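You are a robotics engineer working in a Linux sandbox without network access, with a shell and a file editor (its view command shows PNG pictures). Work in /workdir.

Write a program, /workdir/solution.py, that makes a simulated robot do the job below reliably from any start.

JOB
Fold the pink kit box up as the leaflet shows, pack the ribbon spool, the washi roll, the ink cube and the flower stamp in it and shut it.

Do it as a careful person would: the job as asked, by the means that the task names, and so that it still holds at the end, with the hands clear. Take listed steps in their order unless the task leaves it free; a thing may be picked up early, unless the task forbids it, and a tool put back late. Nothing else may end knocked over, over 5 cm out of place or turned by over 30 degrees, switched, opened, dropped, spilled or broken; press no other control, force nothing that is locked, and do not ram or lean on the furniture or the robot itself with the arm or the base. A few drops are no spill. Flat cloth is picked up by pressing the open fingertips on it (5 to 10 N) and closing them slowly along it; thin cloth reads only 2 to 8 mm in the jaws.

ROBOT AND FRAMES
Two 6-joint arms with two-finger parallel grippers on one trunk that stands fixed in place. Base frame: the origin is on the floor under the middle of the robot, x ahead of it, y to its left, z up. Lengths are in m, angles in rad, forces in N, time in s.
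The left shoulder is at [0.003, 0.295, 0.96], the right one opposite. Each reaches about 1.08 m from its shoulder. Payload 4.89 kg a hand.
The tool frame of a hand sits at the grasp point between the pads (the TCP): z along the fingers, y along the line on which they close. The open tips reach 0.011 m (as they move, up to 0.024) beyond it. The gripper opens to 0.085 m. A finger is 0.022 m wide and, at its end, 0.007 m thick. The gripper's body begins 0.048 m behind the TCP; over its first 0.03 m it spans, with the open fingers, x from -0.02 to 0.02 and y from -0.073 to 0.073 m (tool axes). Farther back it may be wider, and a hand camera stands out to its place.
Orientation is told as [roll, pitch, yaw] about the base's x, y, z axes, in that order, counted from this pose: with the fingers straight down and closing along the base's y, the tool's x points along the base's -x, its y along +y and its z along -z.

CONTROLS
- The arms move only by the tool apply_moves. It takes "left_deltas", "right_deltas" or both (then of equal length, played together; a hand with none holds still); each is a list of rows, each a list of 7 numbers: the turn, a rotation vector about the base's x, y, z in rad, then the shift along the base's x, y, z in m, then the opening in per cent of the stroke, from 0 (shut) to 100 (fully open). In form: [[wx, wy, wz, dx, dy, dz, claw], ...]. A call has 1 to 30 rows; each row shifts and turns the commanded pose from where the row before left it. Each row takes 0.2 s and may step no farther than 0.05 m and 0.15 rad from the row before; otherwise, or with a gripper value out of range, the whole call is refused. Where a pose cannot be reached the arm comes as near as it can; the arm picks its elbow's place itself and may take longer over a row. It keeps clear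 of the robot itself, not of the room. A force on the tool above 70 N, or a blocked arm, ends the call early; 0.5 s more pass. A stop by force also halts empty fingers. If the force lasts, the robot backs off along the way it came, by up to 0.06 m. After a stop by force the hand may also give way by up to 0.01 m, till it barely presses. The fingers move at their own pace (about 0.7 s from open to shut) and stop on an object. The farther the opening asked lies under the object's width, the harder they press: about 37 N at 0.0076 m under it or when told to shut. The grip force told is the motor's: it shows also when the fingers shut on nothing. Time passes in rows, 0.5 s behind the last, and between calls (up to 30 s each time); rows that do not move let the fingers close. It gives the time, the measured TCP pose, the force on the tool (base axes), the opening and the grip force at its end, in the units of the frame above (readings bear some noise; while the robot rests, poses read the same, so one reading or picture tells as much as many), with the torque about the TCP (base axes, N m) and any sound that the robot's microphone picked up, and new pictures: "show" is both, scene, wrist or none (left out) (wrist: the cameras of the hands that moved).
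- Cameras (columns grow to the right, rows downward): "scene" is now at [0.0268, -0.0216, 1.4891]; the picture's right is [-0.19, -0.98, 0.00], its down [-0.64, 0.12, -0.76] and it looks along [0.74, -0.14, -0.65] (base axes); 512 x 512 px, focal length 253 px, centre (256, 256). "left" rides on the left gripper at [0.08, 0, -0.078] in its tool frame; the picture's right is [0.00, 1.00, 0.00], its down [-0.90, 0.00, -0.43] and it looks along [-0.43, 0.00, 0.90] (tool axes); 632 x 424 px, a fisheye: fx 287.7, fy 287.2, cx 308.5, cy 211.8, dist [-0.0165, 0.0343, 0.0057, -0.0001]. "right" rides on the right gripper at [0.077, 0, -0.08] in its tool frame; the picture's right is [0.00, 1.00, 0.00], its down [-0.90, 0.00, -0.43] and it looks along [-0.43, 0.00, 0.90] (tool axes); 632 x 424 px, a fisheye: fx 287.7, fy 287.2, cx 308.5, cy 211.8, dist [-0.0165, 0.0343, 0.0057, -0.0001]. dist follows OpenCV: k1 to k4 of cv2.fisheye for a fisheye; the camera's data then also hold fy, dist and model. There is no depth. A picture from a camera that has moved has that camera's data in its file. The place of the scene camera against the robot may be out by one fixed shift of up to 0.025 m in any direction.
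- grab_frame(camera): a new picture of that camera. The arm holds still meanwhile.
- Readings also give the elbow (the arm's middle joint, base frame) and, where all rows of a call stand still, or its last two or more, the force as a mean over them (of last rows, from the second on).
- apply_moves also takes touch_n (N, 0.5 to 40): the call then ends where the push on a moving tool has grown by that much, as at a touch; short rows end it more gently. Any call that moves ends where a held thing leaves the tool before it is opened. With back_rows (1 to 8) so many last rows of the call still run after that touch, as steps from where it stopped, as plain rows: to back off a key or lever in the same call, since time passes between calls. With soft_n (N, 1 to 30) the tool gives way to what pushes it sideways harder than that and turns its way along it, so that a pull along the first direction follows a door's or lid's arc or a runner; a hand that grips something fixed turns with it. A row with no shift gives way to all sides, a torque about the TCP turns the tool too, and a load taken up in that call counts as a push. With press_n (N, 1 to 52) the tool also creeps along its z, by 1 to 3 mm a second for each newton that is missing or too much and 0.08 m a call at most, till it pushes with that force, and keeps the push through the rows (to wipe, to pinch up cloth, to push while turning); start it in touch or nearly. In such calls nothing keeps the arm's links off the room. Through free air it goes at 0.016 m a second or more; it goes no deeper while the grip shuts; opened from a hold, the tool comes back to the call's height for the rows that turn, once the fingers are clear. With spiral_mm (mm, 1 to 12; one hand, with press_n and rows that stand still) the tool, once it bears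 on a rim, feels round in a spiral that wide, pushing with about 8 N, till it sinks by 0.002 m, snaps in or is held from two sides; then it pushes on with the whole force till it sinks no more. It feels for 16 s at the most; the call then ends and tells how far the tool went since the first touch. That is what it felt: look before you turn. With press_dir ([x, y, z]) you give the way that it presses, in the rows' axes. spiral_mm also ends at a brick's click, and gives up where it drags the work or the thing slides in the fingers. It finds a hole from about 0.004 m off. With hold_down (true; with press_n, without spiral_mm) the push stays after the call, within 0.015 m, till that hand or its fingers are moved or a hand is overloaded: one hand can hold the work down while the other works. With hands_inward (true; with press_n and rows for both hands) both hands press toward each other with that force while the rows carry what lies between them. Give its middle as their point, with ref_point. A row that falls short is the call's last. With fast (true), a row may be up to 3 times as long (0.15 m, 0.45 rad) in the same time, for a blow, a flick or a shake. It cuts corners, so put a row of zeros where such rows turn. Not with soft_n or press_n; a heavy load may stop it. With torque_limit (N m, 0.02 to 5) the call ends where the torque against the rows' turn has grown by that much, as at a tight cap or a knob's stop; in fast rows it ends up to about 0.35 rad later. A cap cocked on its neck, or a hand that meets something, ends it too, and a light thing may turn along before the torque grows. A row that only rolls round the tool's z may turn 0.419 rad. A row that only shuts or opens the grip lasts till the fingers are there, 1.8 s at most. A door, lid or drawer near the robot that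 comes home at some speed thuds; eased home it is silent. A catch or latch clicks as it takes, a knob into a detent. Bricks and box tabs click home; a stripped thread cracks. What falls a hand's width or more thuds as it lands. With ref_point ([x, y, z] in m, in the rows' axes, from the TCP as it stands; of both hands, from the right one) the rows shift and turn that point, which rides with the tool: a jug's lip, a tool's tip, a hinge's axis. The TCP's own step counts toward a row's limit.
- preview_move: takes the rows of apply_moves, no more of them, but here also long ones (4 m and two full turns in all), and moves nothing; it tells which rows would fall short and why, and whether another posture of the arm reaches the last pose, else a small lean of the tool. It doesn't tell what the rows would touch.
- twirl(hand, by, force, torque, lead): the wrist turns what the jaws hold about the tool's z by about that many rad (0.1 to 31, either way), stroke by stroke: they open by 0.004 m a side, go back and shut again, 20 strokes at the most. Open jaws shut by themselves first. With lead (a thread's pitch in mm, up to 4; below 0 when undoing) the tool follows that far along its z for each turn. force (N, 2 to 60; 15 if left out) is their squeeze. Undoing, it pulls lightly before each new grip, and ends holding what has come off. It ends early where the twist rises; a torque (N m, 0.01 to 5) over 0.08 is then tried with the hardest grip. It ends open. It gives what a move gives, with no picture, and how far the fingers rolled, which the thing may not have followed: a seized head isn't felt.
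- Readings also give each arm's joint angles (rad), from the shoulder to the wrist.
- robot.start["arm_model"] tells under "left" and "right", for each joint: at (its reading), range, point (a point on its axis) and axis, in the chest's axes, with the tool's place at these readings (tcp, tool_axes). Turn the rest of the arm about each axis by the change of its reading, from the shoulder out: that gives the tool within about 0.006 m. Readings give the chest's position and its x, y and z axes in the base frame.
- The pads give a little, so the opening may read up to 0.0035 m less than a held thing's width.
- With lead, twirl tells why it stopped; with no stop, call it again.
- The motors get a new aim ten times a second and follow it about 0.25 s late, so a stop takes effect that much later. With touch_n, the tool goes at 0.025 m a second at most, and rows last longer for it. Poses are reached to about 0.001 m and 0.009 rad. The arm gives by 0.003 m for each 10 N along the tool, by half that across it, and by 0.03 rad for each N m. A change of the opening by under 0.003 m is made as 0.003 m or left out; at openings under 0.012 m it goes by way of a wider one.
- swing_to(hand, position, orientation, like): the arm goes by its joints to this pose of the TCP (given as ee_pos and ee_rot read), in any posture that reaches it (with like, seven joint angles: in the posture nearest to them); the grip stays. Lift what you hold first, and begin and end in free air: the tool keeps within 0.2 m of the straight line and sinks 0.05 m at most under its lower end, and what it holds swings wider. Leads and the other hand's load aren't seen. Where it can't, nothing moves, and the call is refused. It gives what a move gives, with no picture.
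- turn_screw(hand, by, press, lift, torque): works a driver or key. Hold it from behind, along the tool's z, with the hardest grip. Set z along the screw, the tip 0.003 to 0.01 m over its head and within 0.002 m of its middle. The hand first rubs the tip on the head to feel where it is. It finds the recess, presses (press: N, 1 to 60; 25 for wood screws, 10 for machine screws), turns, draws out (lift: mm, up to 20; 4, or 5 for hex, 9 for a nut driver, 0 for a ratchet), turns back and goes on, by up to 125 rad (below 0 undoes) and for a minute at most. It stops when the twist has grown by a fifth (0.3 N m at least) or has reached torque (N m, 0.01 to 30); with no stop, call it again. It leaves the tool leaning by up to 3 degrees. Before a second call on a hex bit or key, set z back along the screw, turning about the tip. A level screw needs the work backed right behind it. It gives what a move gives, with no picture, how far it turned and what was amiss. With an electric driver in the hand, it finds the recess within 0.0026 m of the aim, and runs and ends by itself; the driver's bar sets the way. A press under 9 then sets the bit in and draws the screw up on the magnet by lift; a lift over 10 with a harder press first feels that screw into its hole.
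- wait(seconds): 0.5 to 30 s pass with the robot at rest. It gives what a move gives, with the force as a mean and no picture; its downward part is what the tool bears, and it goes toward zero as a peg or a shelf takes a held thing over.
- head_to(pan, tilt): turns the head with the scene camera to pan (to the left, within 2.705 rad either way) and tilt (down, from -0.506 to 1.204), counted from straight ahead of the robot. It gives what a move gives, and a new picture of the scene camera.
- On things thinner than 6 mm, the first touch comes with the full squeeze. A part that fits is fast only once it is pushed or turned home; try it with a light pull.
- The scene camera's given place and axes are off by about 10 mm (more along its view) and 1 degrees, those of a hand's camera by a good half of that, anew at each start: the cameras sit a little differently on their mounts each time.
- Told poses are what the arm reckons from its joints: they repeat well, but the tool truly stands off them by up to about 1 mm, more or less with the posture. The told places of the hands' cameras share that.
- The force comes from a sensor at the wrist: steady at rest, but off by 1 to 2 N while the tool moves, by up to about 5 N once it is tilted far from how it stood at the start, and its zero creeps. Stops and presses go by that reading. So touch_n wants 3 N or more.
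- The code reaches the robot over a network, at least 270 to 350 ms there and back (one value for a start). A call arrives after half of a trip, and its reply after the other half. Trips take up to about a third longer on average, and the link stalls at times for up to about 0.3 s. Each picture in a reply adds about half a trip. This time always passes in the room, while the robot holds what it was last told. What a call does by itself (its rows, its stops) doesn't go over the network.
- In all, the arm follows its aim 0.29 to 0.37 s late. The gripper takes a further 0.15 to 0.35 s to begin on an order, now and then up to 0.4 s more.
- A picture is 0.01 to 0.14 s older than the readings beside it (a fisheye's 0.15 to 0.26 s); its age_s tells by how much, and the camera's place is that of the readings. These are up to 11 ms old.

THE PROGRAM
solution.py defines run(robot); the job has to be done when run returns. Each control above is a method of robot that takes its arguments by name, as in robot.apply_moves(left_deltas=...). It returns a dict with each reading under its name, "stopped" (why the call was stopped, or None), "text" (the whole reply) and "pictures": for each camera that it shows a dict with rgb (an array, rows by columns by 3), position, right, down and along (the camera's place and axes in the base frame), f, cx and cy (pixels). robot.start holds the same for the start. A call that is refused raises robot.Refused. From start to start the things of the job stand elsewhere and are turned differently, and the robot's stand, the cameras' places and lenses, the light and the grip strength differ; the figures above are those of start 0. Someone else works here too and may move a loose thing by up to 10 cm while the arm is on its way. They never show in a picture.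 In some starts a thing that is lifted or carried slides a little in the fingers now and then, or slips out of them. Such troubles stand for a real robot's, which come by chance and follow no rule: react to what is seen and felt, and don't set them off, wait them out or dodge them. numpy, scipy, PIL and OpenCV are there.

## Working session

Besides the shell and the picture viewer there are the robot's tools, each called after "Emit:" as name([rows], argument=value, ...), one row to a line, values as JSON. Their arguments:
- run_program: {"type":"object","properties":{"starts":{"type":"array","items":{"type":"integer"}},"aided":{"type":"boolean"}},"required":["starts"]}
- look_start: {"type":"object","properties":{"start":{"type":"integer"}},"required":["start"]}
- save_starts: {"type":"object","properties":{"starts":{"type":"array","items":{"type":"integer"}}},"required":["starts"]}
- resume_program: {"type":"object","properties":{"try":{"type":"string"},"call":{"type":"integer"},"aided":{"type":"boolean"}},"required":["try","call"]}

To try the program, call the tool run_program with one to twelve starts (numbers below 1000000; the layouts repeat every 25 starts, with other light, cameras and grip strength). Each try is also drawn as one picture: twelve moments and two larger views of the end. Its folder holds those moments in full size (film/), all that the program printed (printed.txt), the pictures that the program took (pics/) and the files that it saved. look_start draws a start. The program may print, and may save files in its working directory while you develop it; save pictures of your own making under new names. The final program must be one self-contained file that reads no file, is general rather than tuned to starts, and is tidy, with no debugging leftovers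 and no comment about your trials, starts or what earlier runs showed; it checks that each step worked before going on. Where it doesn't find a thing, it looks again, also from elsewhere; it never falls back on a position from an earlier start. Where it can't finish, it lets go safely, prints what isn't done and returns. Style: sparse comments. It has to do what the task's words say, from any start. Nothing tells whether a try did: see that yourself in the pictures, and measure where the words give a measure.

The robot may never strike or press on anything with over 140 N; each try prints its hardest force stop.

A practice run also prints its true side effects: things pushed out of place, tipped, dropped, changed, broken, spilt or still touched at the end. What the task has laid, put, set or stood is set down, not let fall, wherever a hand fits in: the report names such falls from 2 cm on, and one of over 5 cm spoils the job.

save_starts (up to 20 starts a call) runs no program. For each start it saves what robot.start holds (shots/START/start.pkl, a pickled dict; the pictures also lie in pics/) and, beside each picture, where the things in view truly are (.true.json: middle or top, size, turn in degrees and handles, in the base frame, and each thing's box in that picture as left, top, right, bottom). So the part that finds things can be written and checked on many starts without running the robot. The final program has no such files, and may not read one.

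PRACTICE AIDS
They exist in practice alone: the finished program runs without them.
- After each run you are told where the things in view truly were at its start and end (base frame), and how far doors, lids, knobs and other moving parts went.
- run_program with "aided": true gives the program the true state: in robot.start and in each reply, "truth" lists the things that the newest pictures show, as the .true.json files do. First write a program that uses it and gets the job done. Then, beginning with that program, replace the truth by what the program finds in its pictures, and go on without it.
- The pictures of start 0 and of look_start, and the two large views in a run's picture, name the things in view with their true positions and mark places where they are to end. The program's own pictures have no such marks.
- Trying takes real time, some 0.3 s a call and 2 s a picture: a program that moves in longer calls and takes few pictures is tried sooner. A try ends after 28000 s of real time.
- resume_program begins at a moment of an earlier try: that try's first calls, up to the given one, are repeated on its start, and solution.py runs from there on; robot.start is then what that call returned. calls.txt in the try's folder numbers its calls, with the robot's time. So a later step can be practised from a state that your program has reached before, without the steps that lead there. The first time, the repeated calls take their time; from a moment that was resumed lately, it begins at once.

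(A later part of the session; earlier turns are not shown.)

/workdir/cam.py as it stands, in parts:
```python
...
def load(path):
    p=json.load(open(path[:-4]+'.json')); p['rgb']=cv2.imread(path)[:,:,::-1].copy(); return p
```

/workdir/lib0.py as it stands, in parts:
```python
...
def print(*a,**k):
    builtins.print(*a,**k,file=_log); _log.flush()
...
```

View /workdir/v.png

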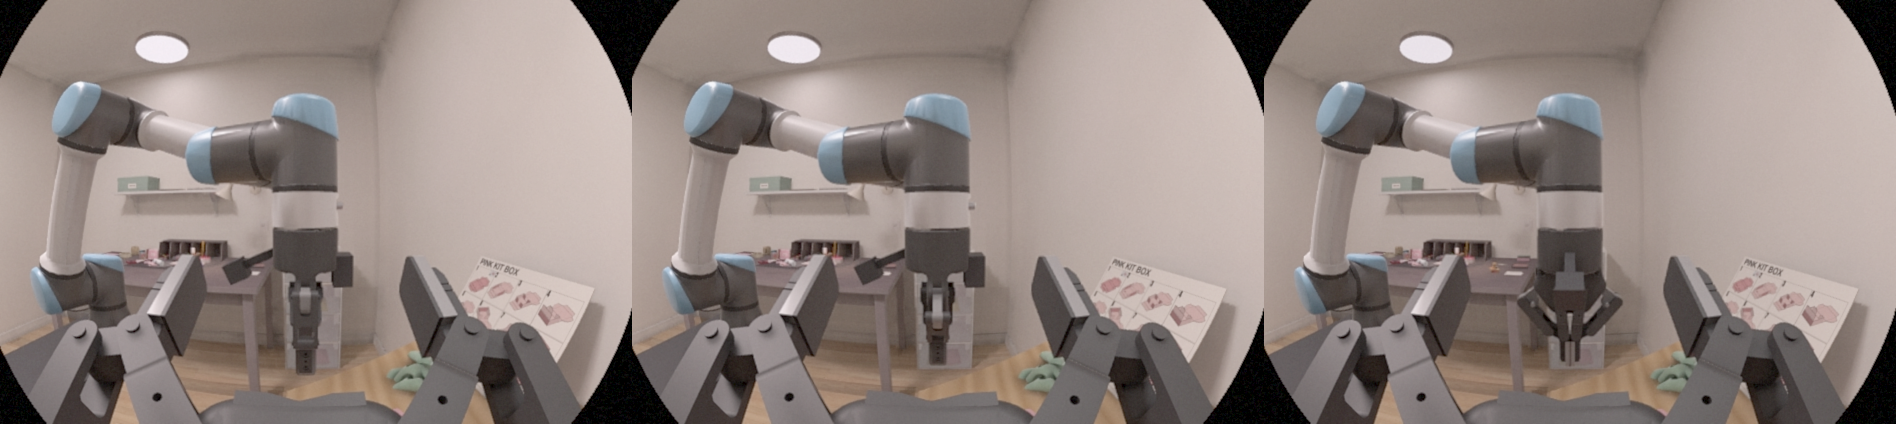

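```bash
cd /workdir; ls; ls runs; cat lib0.py; cat mk.sh; cat cam.py
```

```text
all_scene.png
cam.py
ex
geom.py
lib0.py
mk.sh
pics
runs
shots
solution.py
start0
sumstarts.py
v.png
v2.png
003_start10
004_start10
005_start10
006_start10
006_start12
006_start20
006_start9
007_start10
007_start12
007_start20
007_start9
008_start1
008_start26
009_start1
009_start26
010_start10
010_start12
010_start37
import numpy as np
from scipy.spatial.transform import Rotation as Rot
R0=np.diag([-1.,1.,-1.])
def rot_of(rpy): return Rot.from_euler('xyz',rpy).as_matrix()@R0
def unit(v): v=np.array(v,float); return v/np.linalg.norm(v)
def Rz(a): return Rot.from_rotvec([0,0,a]).as_matrix()
def Rax(ax,a): return Rot.from_rotvec(unit(ax)*a).as_matrix()
def frame(z,y):
    z=unit(z); y=np.array(y,float); y=unit(y-z*(y@z)); return np.stack([np.cross(y,z),y,z],1)
rad=np.radians
TIP=0.024
class Bot:
    def __init__(s,robot):
        s.r=robot; s.st=dict(robot.start); s.truth={}
        s.cmd={h:s.meas(h) for h in ('left','right')}
        s.claw={h:min(100,s.st[h+'_gripper_width']/0.00085) for h in ('left','right')}
        s.take(robot.start)
    def meas(s,h): return np.array(s.st[h+'_ee_pos']),rot_of(s.st[h+'_ee_rot'])
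    def take(s,r):
        s.st.update(r)
        if r.get('truth'):
            t=r['truth']; t=t['things'] if isinstance(t,dict) and 'things' in t else t
            s.fresh={x['name']:x for x in t}; s.truth.update(s.fresh)
        return r
    def rows(s,h,way,step,turn):
        p,R=s.cmd[h]; out=[]; c=s.claw[h]
        for w in way:
            q,Q=w[0],w[1]; c=w[2] if len(w)>2 and w[2] is not None else c
            rv=Rot.from_matrix(Q@R.T).as_rotvec(); d=q-p
            n=int(max(np.linalg.norm(rv)/turn,np.linalg.norm(d)/step))+1
            out+=[[float(v) for v in list(rv/n)+list(d/n)+[c]]]*n; p,R=q,Q
        return out,(p,R),c
    def go(s,h,way,step=0.04,turn=0.12,show='none',**kw):
        rows,end,c=s.rows(h,way,step,turn)
        for i in range(0,len(rows),30):
            r=s.take(s.r.apply_moves(**{h+'_deltas':rows[i:i+30]},show=show if i+30>=len(rows) else 'none',**kw))
            if r['stopped']: break
        s.claw[h]=c
        s.cmd[h]=s.meas(h) if r['stopped'] or 'press_n' in kw else end
        e=s.meas(h)[0]-end[0]
        if r['stopped']: print('  STOP',h,r['stopped'][:60])
        elif np.linalg.norm(e)>0.003: print('  short',h,(e*1000).round(1))
        extra=[l for l in r['text'].split('\n') if (':' not in l or 'sound' in l or 'heard' in l) and l!=r['stopped']]
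        if extra: print('  ',extra)
        return r
    def angles(s):
        return {k[13:].replace('left','L').replace('right','R'):v['now'] for k,v in s.fresh.items() if 'now' in v and k.startswith('pink') and abs(v['now'])>0.5}, s.fresh.get('pink kit box',{}).get('centre'), s.fresh.get('pink kit box',{}).get('yaw'), s.fresh.get('pink kit box',{}).get('tilt')
import builtins
_log=open('log.txt','w')
def print(*a,**k):
    builtins.print(*a,**k,file=_log); _log.flush()
np.set_printoptions(suppress=True)
import os,re
_m=re.search(r'start(\d+)',os.getcwd()); START=int(_m.group(1)) if _m else -1
def tipz(w): return np.interp(w,[0,0.02,0.04,0.06,0.085],[0.024,0.0238,0.0222,0.0188,0.011])
#!/bin/bash
cat /workdir/lib0.py /workdir/ex/$1.py > /workdir/solution.py
import numpy as np, cv2, json, pickle
def rays(p,uv):
    uv=np.atleast_2d(np.asarray(uv,float))
    if p.get('model')=='fisheye':
        K=np.array([[p['f'],0,p['cx']],[0,p['fy'],p['cy']],[0,0,1]])
        n=cv2.fisheye.undistortPoints(uv[None],K,np.array(p['dist'],float))[0]
    else: n=(uv-[p['cx'],p['cy']])/p['f']
    return n[:,:1]*np.array(p['right'])+n[:,1:]*np.array(p['down'])+np.array(p['along'])
def onplane(p,uv,z):
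    r=rays(p,uv); o=np.array(p['position']); return o+r*((z-o[2])/r[:,2:])
def project(p,P):
    d=np.asarray(P,float)-np.array(p['position'])
    x,y,z=d@np.array(p['right']),d@np.array(p['down']),d@np.array(p['along'])
    if p.get('model')=='fisheye':
        r=np.hypot(x,y)+1e-12; t=np.arctan2(r,z); k=p['dist']
        td=t*(1+k[0]*t**2+k[1]*t**4+k[2]*t**6+k[3]*t**8)
        return np.stack([p['cx']+p['f']*td*x/r,p['cy']+p['fy']*td*y/r],-1)
    return np.stack([p['cx']+p['f']*x/z,p['cy']+p['f']*y/z],-1)
def load(path):
    p=json.load(open(path[:-4]+'.json')); p['rgb']=cv2.imread(path)[:,:,::-1].copy(); return p
```

```bash
cd /workdir; cat ex/e4.py; cat geom.py | head -80; ls runs/003_start10 runs/003_start10/pics; cat shots/10/pics/000_scene.true.json | head -150
```

```text
def run(robot):
    print(os.getcwd(),START)
    b=Bot(robot)
    B=b.truth['pink kit box']; c=np.array(B['centre'][:2]+[0.74]); Q=Rz(rad(B['yaw']))
    V=START//25
    def pose(tip,z,y,off=(0,0,TIP)):
        R=Q@frame(z,y); return c+Q@np.array(tip)/1000-R@np.array(off),R
    def rep(tag,h):
        p,R=b.meas(h); print(tag,'t',b.st['time'],'pt',(Q.T@(p+R@np.array(off)-c)*1000).round(1),'F',(Q.T@b.st[h+'_wrist_force']).round(1),b.st[h+'_gripper_width'],b.angles())
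    zr=[0.6,0.35,-1]
    b.go('left',[pose([-20,0,100],zr,[-1,0,0])+(0,),pose([-20,0,8],zr,[-1,0,0])])
    r=b.go('left',[b.cmd['left']],press_n=30,hold_down=True,press_dir=[0,0,-1])
    w=0.06
    zl=[-0.09,0,-1]; yl=[-1,0,0]; off=(0,-w/2,tipz(w)); cl=w/0.00085
    P=lambda x,z:pose([x,0,z],zl,yl,off)
    b.go('right',[P(135,150)+(cl,),P(135,4)]); rep('down','right')
    r=b.go('right',[P(135,-5)],step=0.0007,touch_n=3); rep('touch','right')
    p,R=b.meas('right'); z0=(p+R@np.array(off)-c)[2]*1000-0.6
    I=6.5
    b.go('right',[P(129.8-I,z0)],step=0.003); rep('in','right')
    A=lambda a,I:P(81.6+(48.2-I)*np.cos(rad(a)),z0+(48.2-I)*np.sin(rad(a))+1.0*np.sin(rad(a)))
    b.go('right',[A(a,I) for a in range(4,49,4)],step=0.005,show='wrist'); rep('lift','right')
    b.go('right',[A(48,-12)],step=0.01,show='wrist'); rep('rel','right'); b.go('right',[P(140,30),P(138,8)],step=0.01)
    def push(a,hold=0):
        # face at x so that the top corner is at angle a
        x=81.6+48.2*np.cos(rad(a))+1.4*np.sin(rad(a))-0.12*(47-28) if a<83 else 81.6+1.4+(28-1.4)/np.tan(rad(a))
        b.go('right',[P(x,28)],step=0.005,show='wrist'); rep('push%d'%a,'right')
        if hold: b.take(robot.wait(seconds=hold)); rep('held','right')
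        b.go('right',[P(min(x+42,125),28)],step=0.01,show='wrist'); rep('back','right')
    if V==0:
        for a in (70,90,105,120,135): push(a)
        for t in (5,15):
            b.take(robot.wait(seconds=t)); b.take(robot.grab_frame(camera='right')); rep('wait','right')
    if V==1:
        push(90); push(90); push(90,10); push(125,5)
        b.take(robot.wait(seconds=10)); b.take(robot.grab_frame(camera='right')); rep('wait','right')
import json,numpy as np,collections
A=collections.defaultdict(list)
for s in range(25):
    T={}
    for c in ('scene','left','right'):
        for t in json.load(open(f'/workdir/shots/{s}/pics/000_{c}.true.json'))['things']: T[t['name']]=t
    b=T['pink kit box']; y=np.radians(b['yaw']); R=np.array([[np.cos(y),np.sin(y),0],[-np.sin(y),np.cos(y),0],[0,0,1]]); c=np.array(b['centre']); c[2]=0.74
    for n,t in T.items():
        if n.startswith('pink kit box '):
            if 'centre' in t: A[n,'centre'].append(R@(t['centre']-c))
            if 'top' in t: A[n,'top'].append(R@(t['top']-c))
            if 'pivot' in t: A[n,'pivot'].append(R@(t['pivot']-c)); A[n,'axis'].append(R@t['axis']/1000); A[n,'so'].append(np.array(t['shut_open']+[t['now']])/1000)
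            if 'handles' in t: A[n,'handle'].append(R@(t['handles'][0]-c))
for k in sorted(A): print(k,len(A[k]),np.round(np.mean(A[k],0)*1000,1),np.round(np.std(A[k],0)*1000,1))
runs/003_start10:
calls.txt
film
film.png
pics
printed.txt
solution.py

runs/003_start10/pics:
000_left.json
000_left.png
000_right.json
000_right.png
000_scene.json
000_scene.png
002_left.json
002_left.png
003_left.json
003_left.png
005_left.json
005_left.png
006_left.json
006_left.png
007_left.json
007_left.png
010_left.json
010_left.png
010_scene.json
010_scene.png
011_left.json
011_left.png
012_left.json
012_left.png
013_left.json
013_left.png
013_scene.json
013_scene.png
{"time_s": 0.0, "things": [{"name": "pink kit box", "centre": [0.774, -0.039, 0.741], "size": [0.163, 0.133, 0.003], "yaw": 6.0, "tilt": 0, "foot_top_z": [0.74, 0.743], "box": [241, 300, 274, 328]}, {"name": "ribbon spool", "centre": [0.708, -0.409, 0.754], "size": [0.042, 0.042, 0.02], "yaw": 121.0, "tilt": 0, "foot_top_z": [0.744, 0.764], "box": [333, 315, 343, 325]}, {"name": "pink kit box inside", "top": [0.774, -0.038, 0.743], "size": [0.136, 0.096], "yaw": 6.0}, {"name": "washi roll", "centre": [0.672, -0.342, 0.752], "size": [0.042, 0.042, 0.016], "yaw": 121.0, "tilt": 0, "foot_top_z": [0.744, 0.76], "box": [321, 322, 331, 332]}, {"name": "ink cube", "centre": [0.784, -0.368, 0.754], "size": [0.034, 0.034, 0.02], "yaw": 116.0, "tilt": 0, "foot_top_z": [0.744, 0.764], "box": [319, 303, 329, 313]}, {"name": "flower stamp", "centre": [0.749, -0.303, 0.754], "size": [0.042, 0.03, 0.02], "yaw": 116.0, "tilt": 0, "foot_top_z": [0.744, 0.764], "box": [307, 309, 318, 318]}, {"name": "goods tray", "centre": [0.728, -0.355, 0.746], "size": [0.17, 0.19, 0.012], "yaw": 118.0, "tilt": 0, "foot_top_z": [0.74, 0.752], "box": [298,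 299, 353, 340]}, {"name": "pink kit box left back ear", "centre": [0.66, 0.04, 0.741], "handles": [[0.668, 0.061, 0.741]], "moves": "turns", "axis": [1.0, 0.1, 0.0], "pivot": [0.662, 0.013, 0.741], "now": 0.0, "shut_open": [90.0, 0.0], "box": [232, 328, 246, 337]}, {"name": "pink kit box left side", "centre": [0.669, -0.05, 0.741], "moves": "turns", "axis": [-0.1, 1.0, 0.0], "pivot": [0.693, -0.047, 0.741], "now": -0.0, "shut_open": [90.0, 0.0], "box": [245, 325, 275, 337]}, {"name": "pink kit box left lid wing", "centre": [0.662, 0.129, 0.741], "handles": [[0.647, 0.139, 0.741]], "moves": "turns", "axis": [-0.1, 1.0, 0.0], "pivot": [0.68, 0.128, 0.741], "now": 0.0, "shut_open": [90.0, 0.0], "box": [207, 328, 232, 338]}, {"name": "pink kit box back wall", "centre": [0.765, 0.051, 0.741], "moves": "turns", "axis": [1.0, 0.1, 0.0], "pivot": [0.767, 0.027, 0.741], "now": -0.0, "shut_open": [90.0, 0.0], "box": [232, 302, 244, 329]}, {"name": "pink kit box left front ear", "centre": [0.678, -0.142, 0.741], "handles": [[0.69, -0.164, 0.741]], "moves": "turns", "axis": [-1.0, -0.1, 0.0], "pivot": [0.674, -0.113, 0.741], "now": -0.0, "shut_open": [90.0, 0.0], "box": [273, 324, 288, 333]}, {"name": "pink kit box lid", "centre": [0.757, 0.136, 0.741], "moves": "turns", "axis": [1.0, 0.1, 0.0], "pivot": [0.763, 0.075, 0.741], "now": -0.0, "shut_open": [90.0, 0.0], "box": [205, 303, 233, 331]}, {"name": "pink kit box inner wall", "centre": [0.788, -0.184, 0.741], "handles": [[0.79, -0.199, 0.741]], "moves": "turns", "axis": [-1.0, -0.1, 0.0], "pivot": [0.786, -0.16, 0.741], "now": 0.0, "shut_open": [90.0, 0.0], "box": [278, 299, 295, 323]}, {"name": "pink kit box lid flap", "centre": [0.749, 0.216, 0.741], "handles": [[0.747, 0.229, 0.741]], "moves": "turns", "axis": [1.0, 0.1, 0.0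], "pivot": [0.751, 0.197, 0.741], "now": 0.0, "shut_open": [90.0, 0.0], "box": [196, 306, 207, 330]}, {"name": "pink kit box front wall", "centre": [0.783, -0.13, 0.741], "moves": "turns", "axis": [-1.0, -0.1, 0.0], "pivot": [0.78, -0.106, 0.741], "now": -0.0, "shut_open": [90.0, 0.0], "box": [267, 299, 284, 325]}]}
```

```bash
cd /workdir; ls pics start0/pics; python3 -c "
import json
for t in json.load(open('shots/10/pics/000_scene.true.json'))['things']: print(t['name'], t.get('shut_open'))
"
```

```text
pics:

start0/pics:
000_left.json
000_left.png
000_right.json
000_right.png
000_scene.json
000_scene.png
pink kit box None
ribbon spool None
pink kit box inside None
washi roll None
ink cube None
flower stamp None
goods tray None
pink kit box left back ear [90.0, 0.0]
pink kit box left side [90.0, 0.0]
pink kit box left lid wing [90.0, 0.0]
pink kit box back wall [90.0, 0.0]
pink kit box left front ear [90.0, 0.0]
pink kit box lid [90.0, 0.0]
pink kit box inner wall [90.0, 0.0]
pink kit box lid flap [90.0, 0.0]
pink kit box front wall [90.0, 0.0]
```

View /workdir/runs/003_start10/pics/011_left.png

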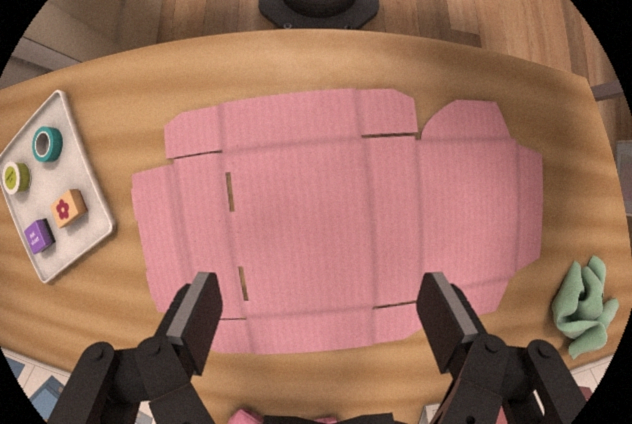

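View /workdir/runs/003_start10/film.png

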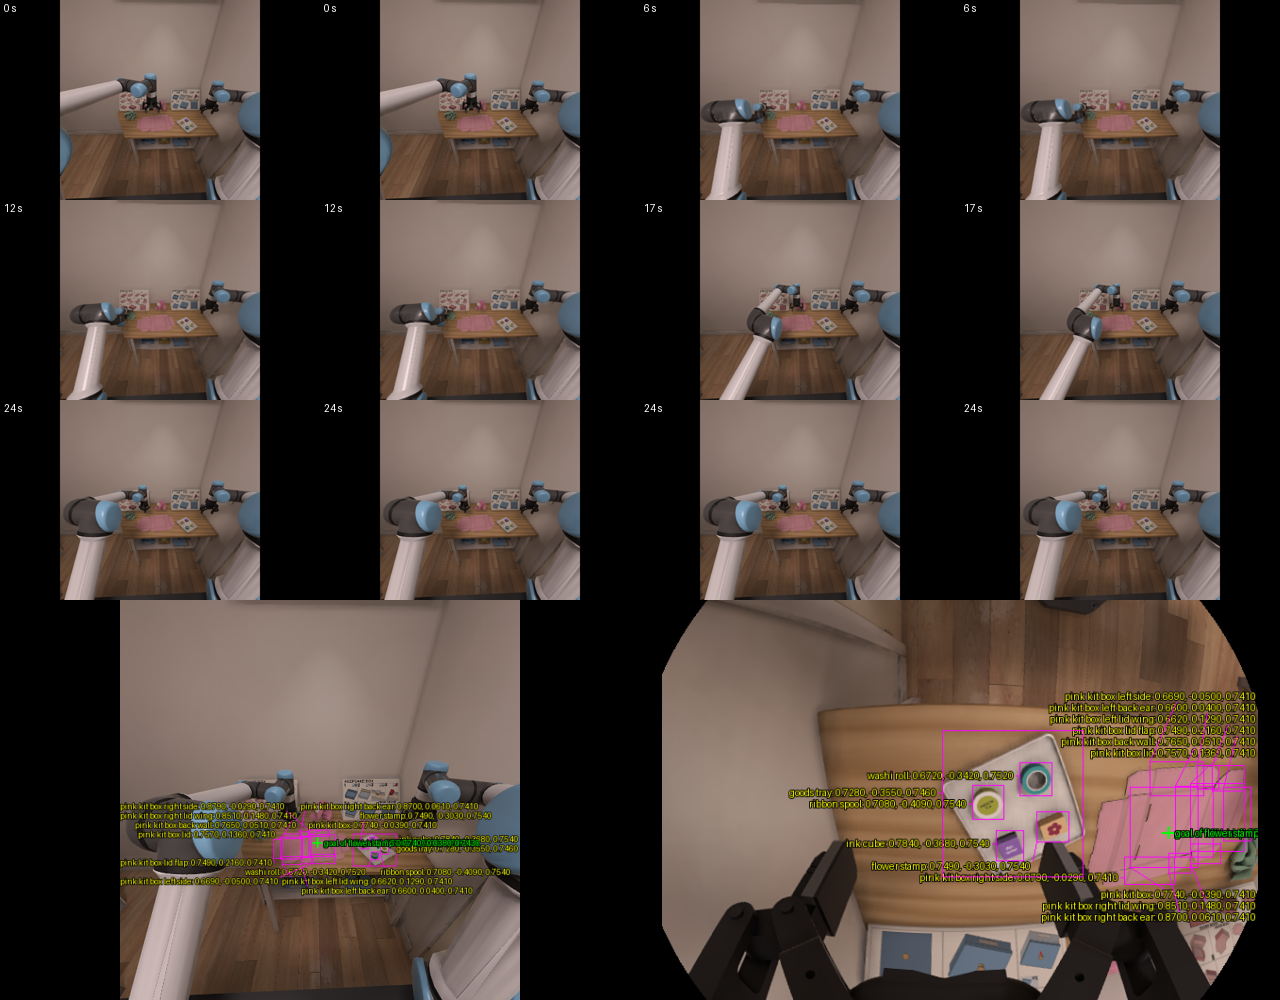

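```bash
cd /workdir; python3 -c "
import cv2,numpy as np
ims=[cv2.imread(f'runs/003_start10/pics/{n}_left.png') for n in ('002','003','005','006')]
cv2.imwrite('v.png',np.vstack([np.hstack(ims[:2]),np.hstack(ims[2:])]))
"
```

```text
(no output)
```

View /workdir/v.png

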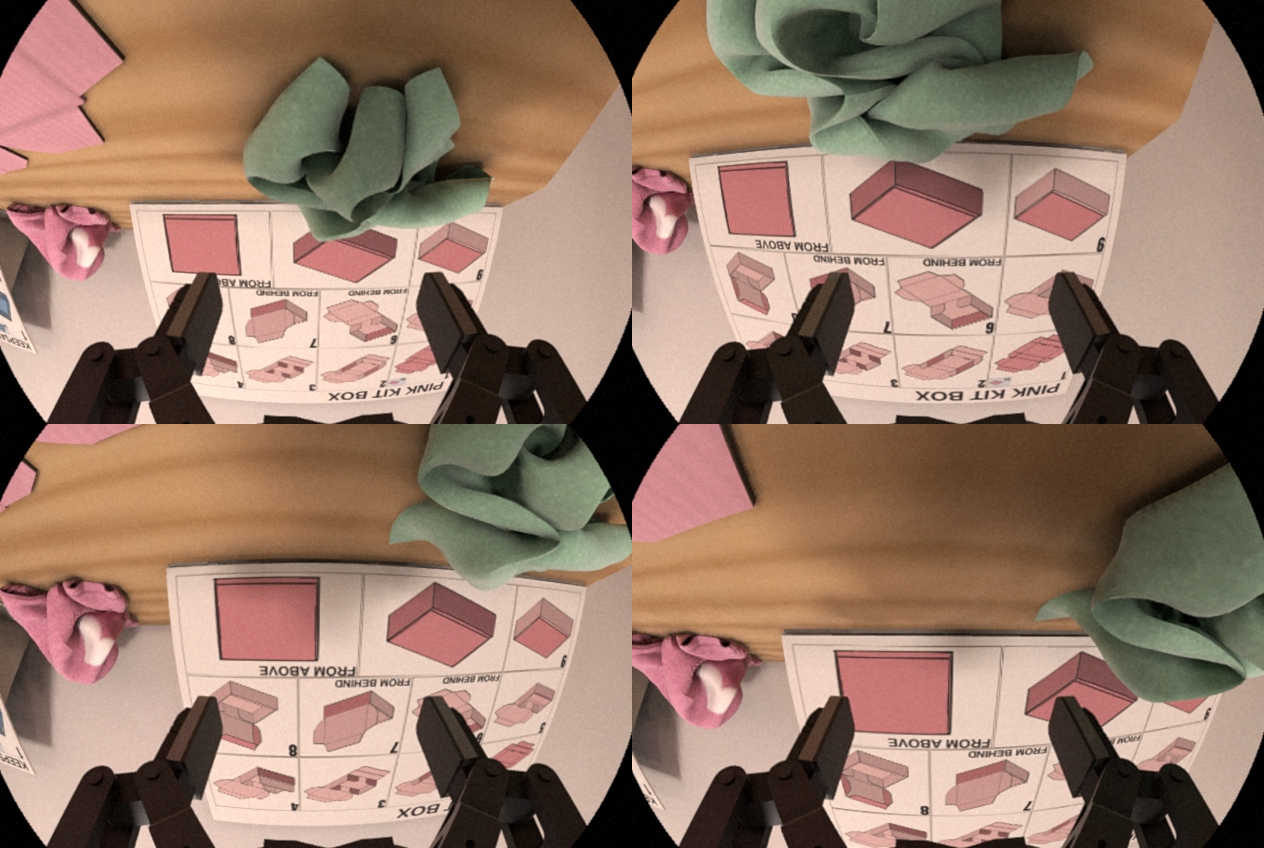

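```bash
cd /workdir; python3 -c "
import cv2,numpy as np
a=cv2.imread('runs/003_start10/pics/003_left.png')[130:410,50:510]
b=cv2.imread('runs/003_start10/pics/005_left.png')[130:410,150:610]
o=np.vstack([cv2.resize(cv2.rotate(x,cv2.ROTATE_180),None,fx=2.5,fy=2.5,interpolation=cv2.INTER_CUBIC) for x in (a,b)])
cv2.imwrite('v.png',o)
"
```

```text
(no output)
```

View /workdir/v.png

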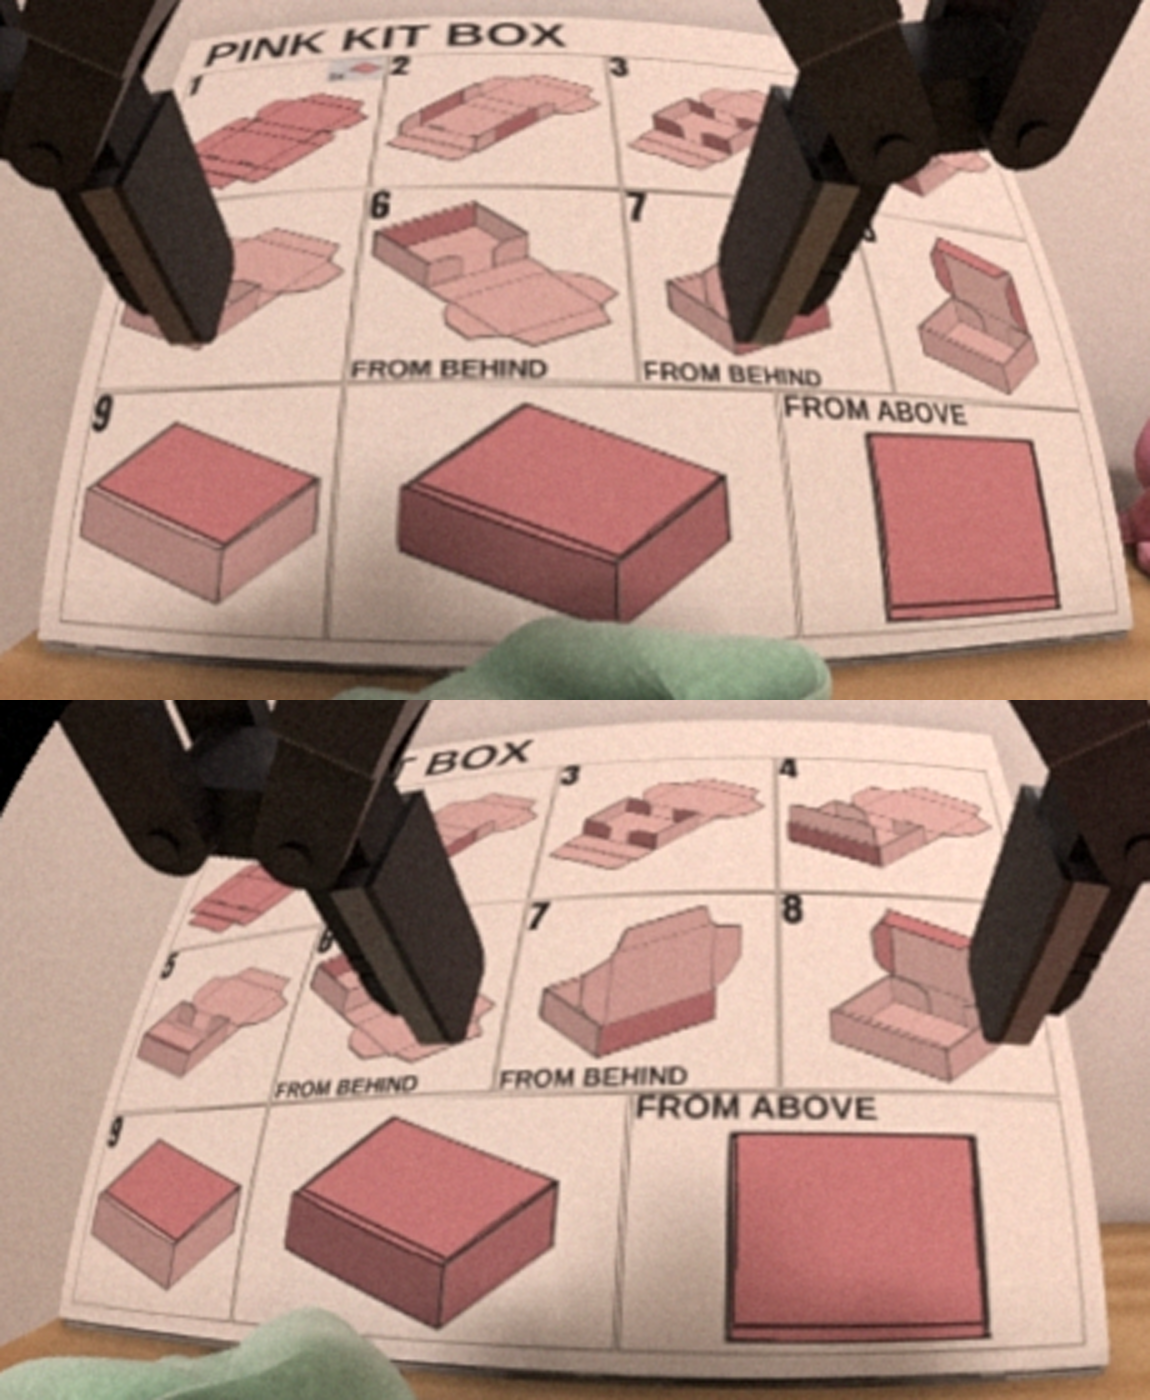

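```bash
cd /workdir; python3 -c "
import pickle,numpy as np
np.set_printoptions(suppress=True,precision=4)
s=pickle.load(open('shots/10/start.pkl','rb'))
print([k for k in s])
for h in ('left','right'):
    m=s['arm_model'][h]
    print(h,{k:v for k,v in m.items() if k!='joints'})
    for j in m.get('joints',[]): print('  ',j)
    print(s[h+'_ee_pos'],s[h+'_ee_rot'],s[h+'_joint angles'],s[h+'_elbow'])
for i in range(25):
    s=pickle.load(open(f'shots/{i}/start.pkl','rb'))
    print(i,s['chest position'],s['left_ee_pos'],np.round(s['left_ee_rot'],2),s['right_ee_pos'],np.round(s['right_ee_rot'],2),s['head pan, tilt'])
"; cat sumstarts.py | head -30
```

```text
['stopped', 'text', 'time', 'left_ee_pos', 'left_ee_rot', 'left_wrist_force', 'left_torque', 'left_gripper_width', 'left_finger_force', 'left_joint angles', 'left_elbow', 'right_ee_pos', 'right_ee_rot', 'right_wrist_force', 'right_torque', 'right_gripper_width', 'right_finger_force', 'right_joint angles', 'right_elbow', 'chest position', 'chest axes', 'head pan, tilt', 'pictures', 'arm_model']
left {'at': [0.44611, 0.30683, 0.0, 1.37497, 1.68162, 1.5708, 0.44646], 'range': [[-2.96706, 2.96706], [-1.65806, 1.95477], [0.0, 0.0], [0.03491, 2.86234], [-1.15192, 4.76475], [-2.96706, 2.96706], [-3.05433, 3.05433]], 'point': [[0.06, 0.42, 0.0], [0.0005, 0.2955, 0.0], [0.0005, 0.2955, 0.0], [0.1728, 0.3583, 0.4051], [0.5242, 0.1902, 0.3617], [0.4694, 0.0756, 0.3617], [0.5596, 0.0325, 0.2617]], 'axis': [[0.0, 0.0, -1.0], [0.4315, 0.9021, 0.0], [0.0, 0.0, 0.0], [0.4315, 0.9021, 0.0], [-0.4315, -0.9021, 0.0], [0.9021, -0.4315, -0.0002], [0.0002, 0.0, 1.0]], 'slides': [False, False, False, False, False, False, False], 'tcp': [0.5596, 0.0325, 0.1196], 'tool_axes': [[-1.0, -0.0004, 0.0002], [-0.0004, 1.0, 0.0], [-0.0002, 0.0, -1.0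]]}
[0.5596, 0.0326, 1.0796] [0.0, 0.0, 0.0] [0.447, 0.307, 0.0, 1.375, 1.682, 1.571, 0.447] [0.1732, 0.3581, 1.3651]
right {'at': [-0.31765, 0.15987, 0.0, 1.7387, 1.89944, 1.56957, -0.31748], 'range': [[-2.96706, 2.96706], [-1.65806, 1.95477], [0.0, 0.0], [0.03491, 2.86234], [-1.15192, 4.76475], [-2.96706, 2.96706], [-3.05433, 3.05433]], 'point': [[0.06, -0.42, 0.0], [0.1031, -0.2889, 0.0], [0.1031, -0.2889, 0.0], [0.1264, -0.4345, 0.4196], [0.479, -0.5504, 0.2934], [0.5187, -0.4297, 0.2934], [0.6138, -0.4609, 0.1935]], 'axis': [[0.0, 0.0, 1.0], [0.3123, 0.95, 0.0], [0.0, 0.0, 0.0], [0.3123, 0.95, 0.0], [-0.3123, -0.95, 0.0], [-0.95, 0.3123, -0.0008], [0.0012, 0.0009, -1.0]], 'slides': [False, False, False, False, False, False, False], 'tcp': [0.614, -0.4608, 0.0514], 'tool_axes': [[-1.0, 0.0001, -0.0012], [0.0001, 1.0, 0.0009], [0.0012, 0.0009, -1.0]]}
[0.6139, -0.4608, 1.0115] [0.0, -0.002, 0.0] [-0.318, 0.161, 0.0, 1.738, 1.899, 1.569, -0.318] [0.126, -0.434, 1.3801]
0 [0.0002, 0.0001, 0.96] [0.5588, 0.044, 1.079] [0. 0. 0.] [0.4896, -0.4022, 0.9849] [ 0.  0. -0.] [-0.188, 0.71]
1 [-0.0001, -0.0001, 0.9599] [0.5606, -0.018, 1.0287] [-0.  0.  0.] [0.445, -0.5348, 1.0418] [-0.  0.  0.] [-0.421, 0.773]
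2 [-0.0, 0.0, 0.96] [0.5526, 0.0946, 1.0239] [0. 0. 0.] [0.3967, -0.3958, 1.074] [0. 0. 0.] [-0.328, 0.775]
3 [0.0, -0.0002, 0.9598] [0.5604, -0.0046, 1.0552] [0. 0. 0.] [0.5095, -0.4093, 1.0648] [0. 0. 0.] [-0.03, 0.642]
4 [0.0001, -0.0, 0.9598] [0.6577, 0.3656, 1.0445] [0. 0. 0.] [0.5892, -0.1303, 0.996] [ 0. -0. -0.] [0.29, 0.653]
5 [0.0, 0.0, 0.9599] [0.5589, 0.0415, 1.043] [0. 0. 0.] [0.5282, -0.4848, 1.0197] [0. 0. 0.] [-0.047, 0.7]
6 [0.0, 0.0, 0.9601] [0.6027, 0.0312, 1.0151] [-0. -0.  0.] [0.5124, -0.4818, 1.06] [ 0. -0.  0.] [-0.145, 0.621]
7 [0.0001, -0.0002, 0.96] [0.5033, 0.5279, 0.974] [0. 0. 0.] [0.5607, -0.0084, 1.0602] [ 0. -0.  0.] [0.412, 0.794]
8 [-0.0, 0.0, 0.9601] [0.6423, 0.0789, 0.9806] [0. 0. 0.] [0.5062, -0.4196, 0.9853] [0. 0. 0.] [-0.099, 0.6]
9 [0.0002, -0.0001, 0.96] [0.5586, 0.0424, 1.028] [0. 0. 0.] [0.4471, -0.4034, 1.001] [ 0.  0. -0.] [-0.152, 0.878]
10 [0.0, -0.0, 0.9601] [0.5596, 0.0326, 1.0796] [0. 0. 0.] [0.6139, -0.4608, 1.0115] [ 0. -0.  0.] [-0.045, 0.55]
11 [-0.0001, 0.0, 0.96] [0.6645, 0.0161, 0.9942] [0. 0. 0.] [0.5058, -0.4373, 1.0764] [ 0.  0. -0.] [-0.351, 0.73]
12 [-0.0001, 0.0001, 0.9599] [0.5804, 0.1285, 1.0651] [-0.  0.  0.] [0.4594, -0.3222, 1.0033] [ 0.  0. -0.] [-0.169, 0.864]
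13 [-0.0002, 0.0, 0.9601] [0.5548, 0.0788, 1.0808] [0. 0. 0.] [0.4385, -0.3494, 1.0324] [0. 0. 0.] [-0.143, 0.768]
14 [-0.0001, -0.0001, 0.96] [0.5585, 0.0364, 1.0302] [0. 0. 0.] [0.407, -0.3854, 0.9833] [0. 0. 0.] [-0.141, 0.85]
15 [-0.0002, 0.0, 0.9598] [0.5585, 0.0516, 1.0399] [-0.  0.  0.] [0.4045, -0.3882, 1.0212] [0. 0. 0.] [-0.3, 0.546]
16 [0.0001, 0.0002, 0.9601] [0.6467, 0.0002, 0.9787] [ 0. -0.  0.] [0.4535, -0.5564, 1.0621] [ 0. -0.  0.] [-0.328, 0.798]
17 [-0.0001, 0.0001, 0.9599] [0.5603, 0.0077, 1.04] [-0.  0.  0.] [0.486, -0.5924, 1.0189] [-0.  0.  0.] [-0.216, 0.813]
18 [-0.0, -0.0001, 0.96] [0.6428, 0.1208, 1.0024] [0. 0. 0.] [0.3995, -0.3929, 1.0621] [0. 0. 0.] [-0.094, 0.585]
19 [0.0, 0.0002, 0.9601] [0.5475, 0.1203, 1.0618] [0. 0. 0.] [0.5504, -0.3998, 1.0664] [-0.  0.  0.] [-0.161, 0.641]
20 [0.0, 0.0, 0.96] [0.5548, 0.0782, 1.0339] [0. 0. 0.] [0.441, -0.3456, 0.9828] [0. 0. 0.] [-0.131, 0.744]
21 [0.0, -0.0, 0.96] [0.5567, 0.0656, 1.081] [0. 0. 0.] [0.5246, -0.3691, 1.0637] [0. 0. 0.] [-0.117, 0.894]
22 [0.0002, -0.0001, 0.9602] [0.6404, 0.0891, 0.981] [0. 0. 0.] [0.4182, -0.3732, 1.0306] [ 0. -0.  0.] [-0.131, 0.834]
23 [0.0001, -0.0001, 0.96] [0.56, 0.0131, 1.0441] [ 0.  0. -0.] [0.4935, -0.4168, 1.0275] [0. 0. 0.] [-0.178, 0.744]
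24 [-0.0001, 0.0001, 0.9599] [0.5563, 0.0652, 1.0283] [ 0.  0. -0.] [0.4056, -0.4548, 0.9893] [0. 0. 0.] [-0.182, 0.693]
import json,pickle,glob
for s in range(25):
    T={}
    for c in ('scene','left','right'):
        for t in json.load(open(f'shots/{s}/pics/000_{c}.true.json'))['things']: T[t['name']]=t
    d=pickle.load(open(f'shots/{s}/start.pkl','rb'))
    b=T.get('pink kit box'); tr=T.get('goods tray')
    print(s,'box',b and (b['centre'],b['size'],b['yaw']),'tray',tr and (tr['centre'],tr['yaw']),'L',d['left_ee_pos'],'R',d['right_ee_pos'],d['head pan, tilt'], d['chest position'])
    for n in ('ribbon spool','washi roll','ink cube','flower stamp'):
        t=T.get(n); print('      ',n,t and (t['centre'],t['size'],t['yaw']))
    print('      ',[n for n in T if not n.startswith('pink kit') and n not in ('ribbon spool','washi roll','ink cube','flower stamp','goods tray')])
```

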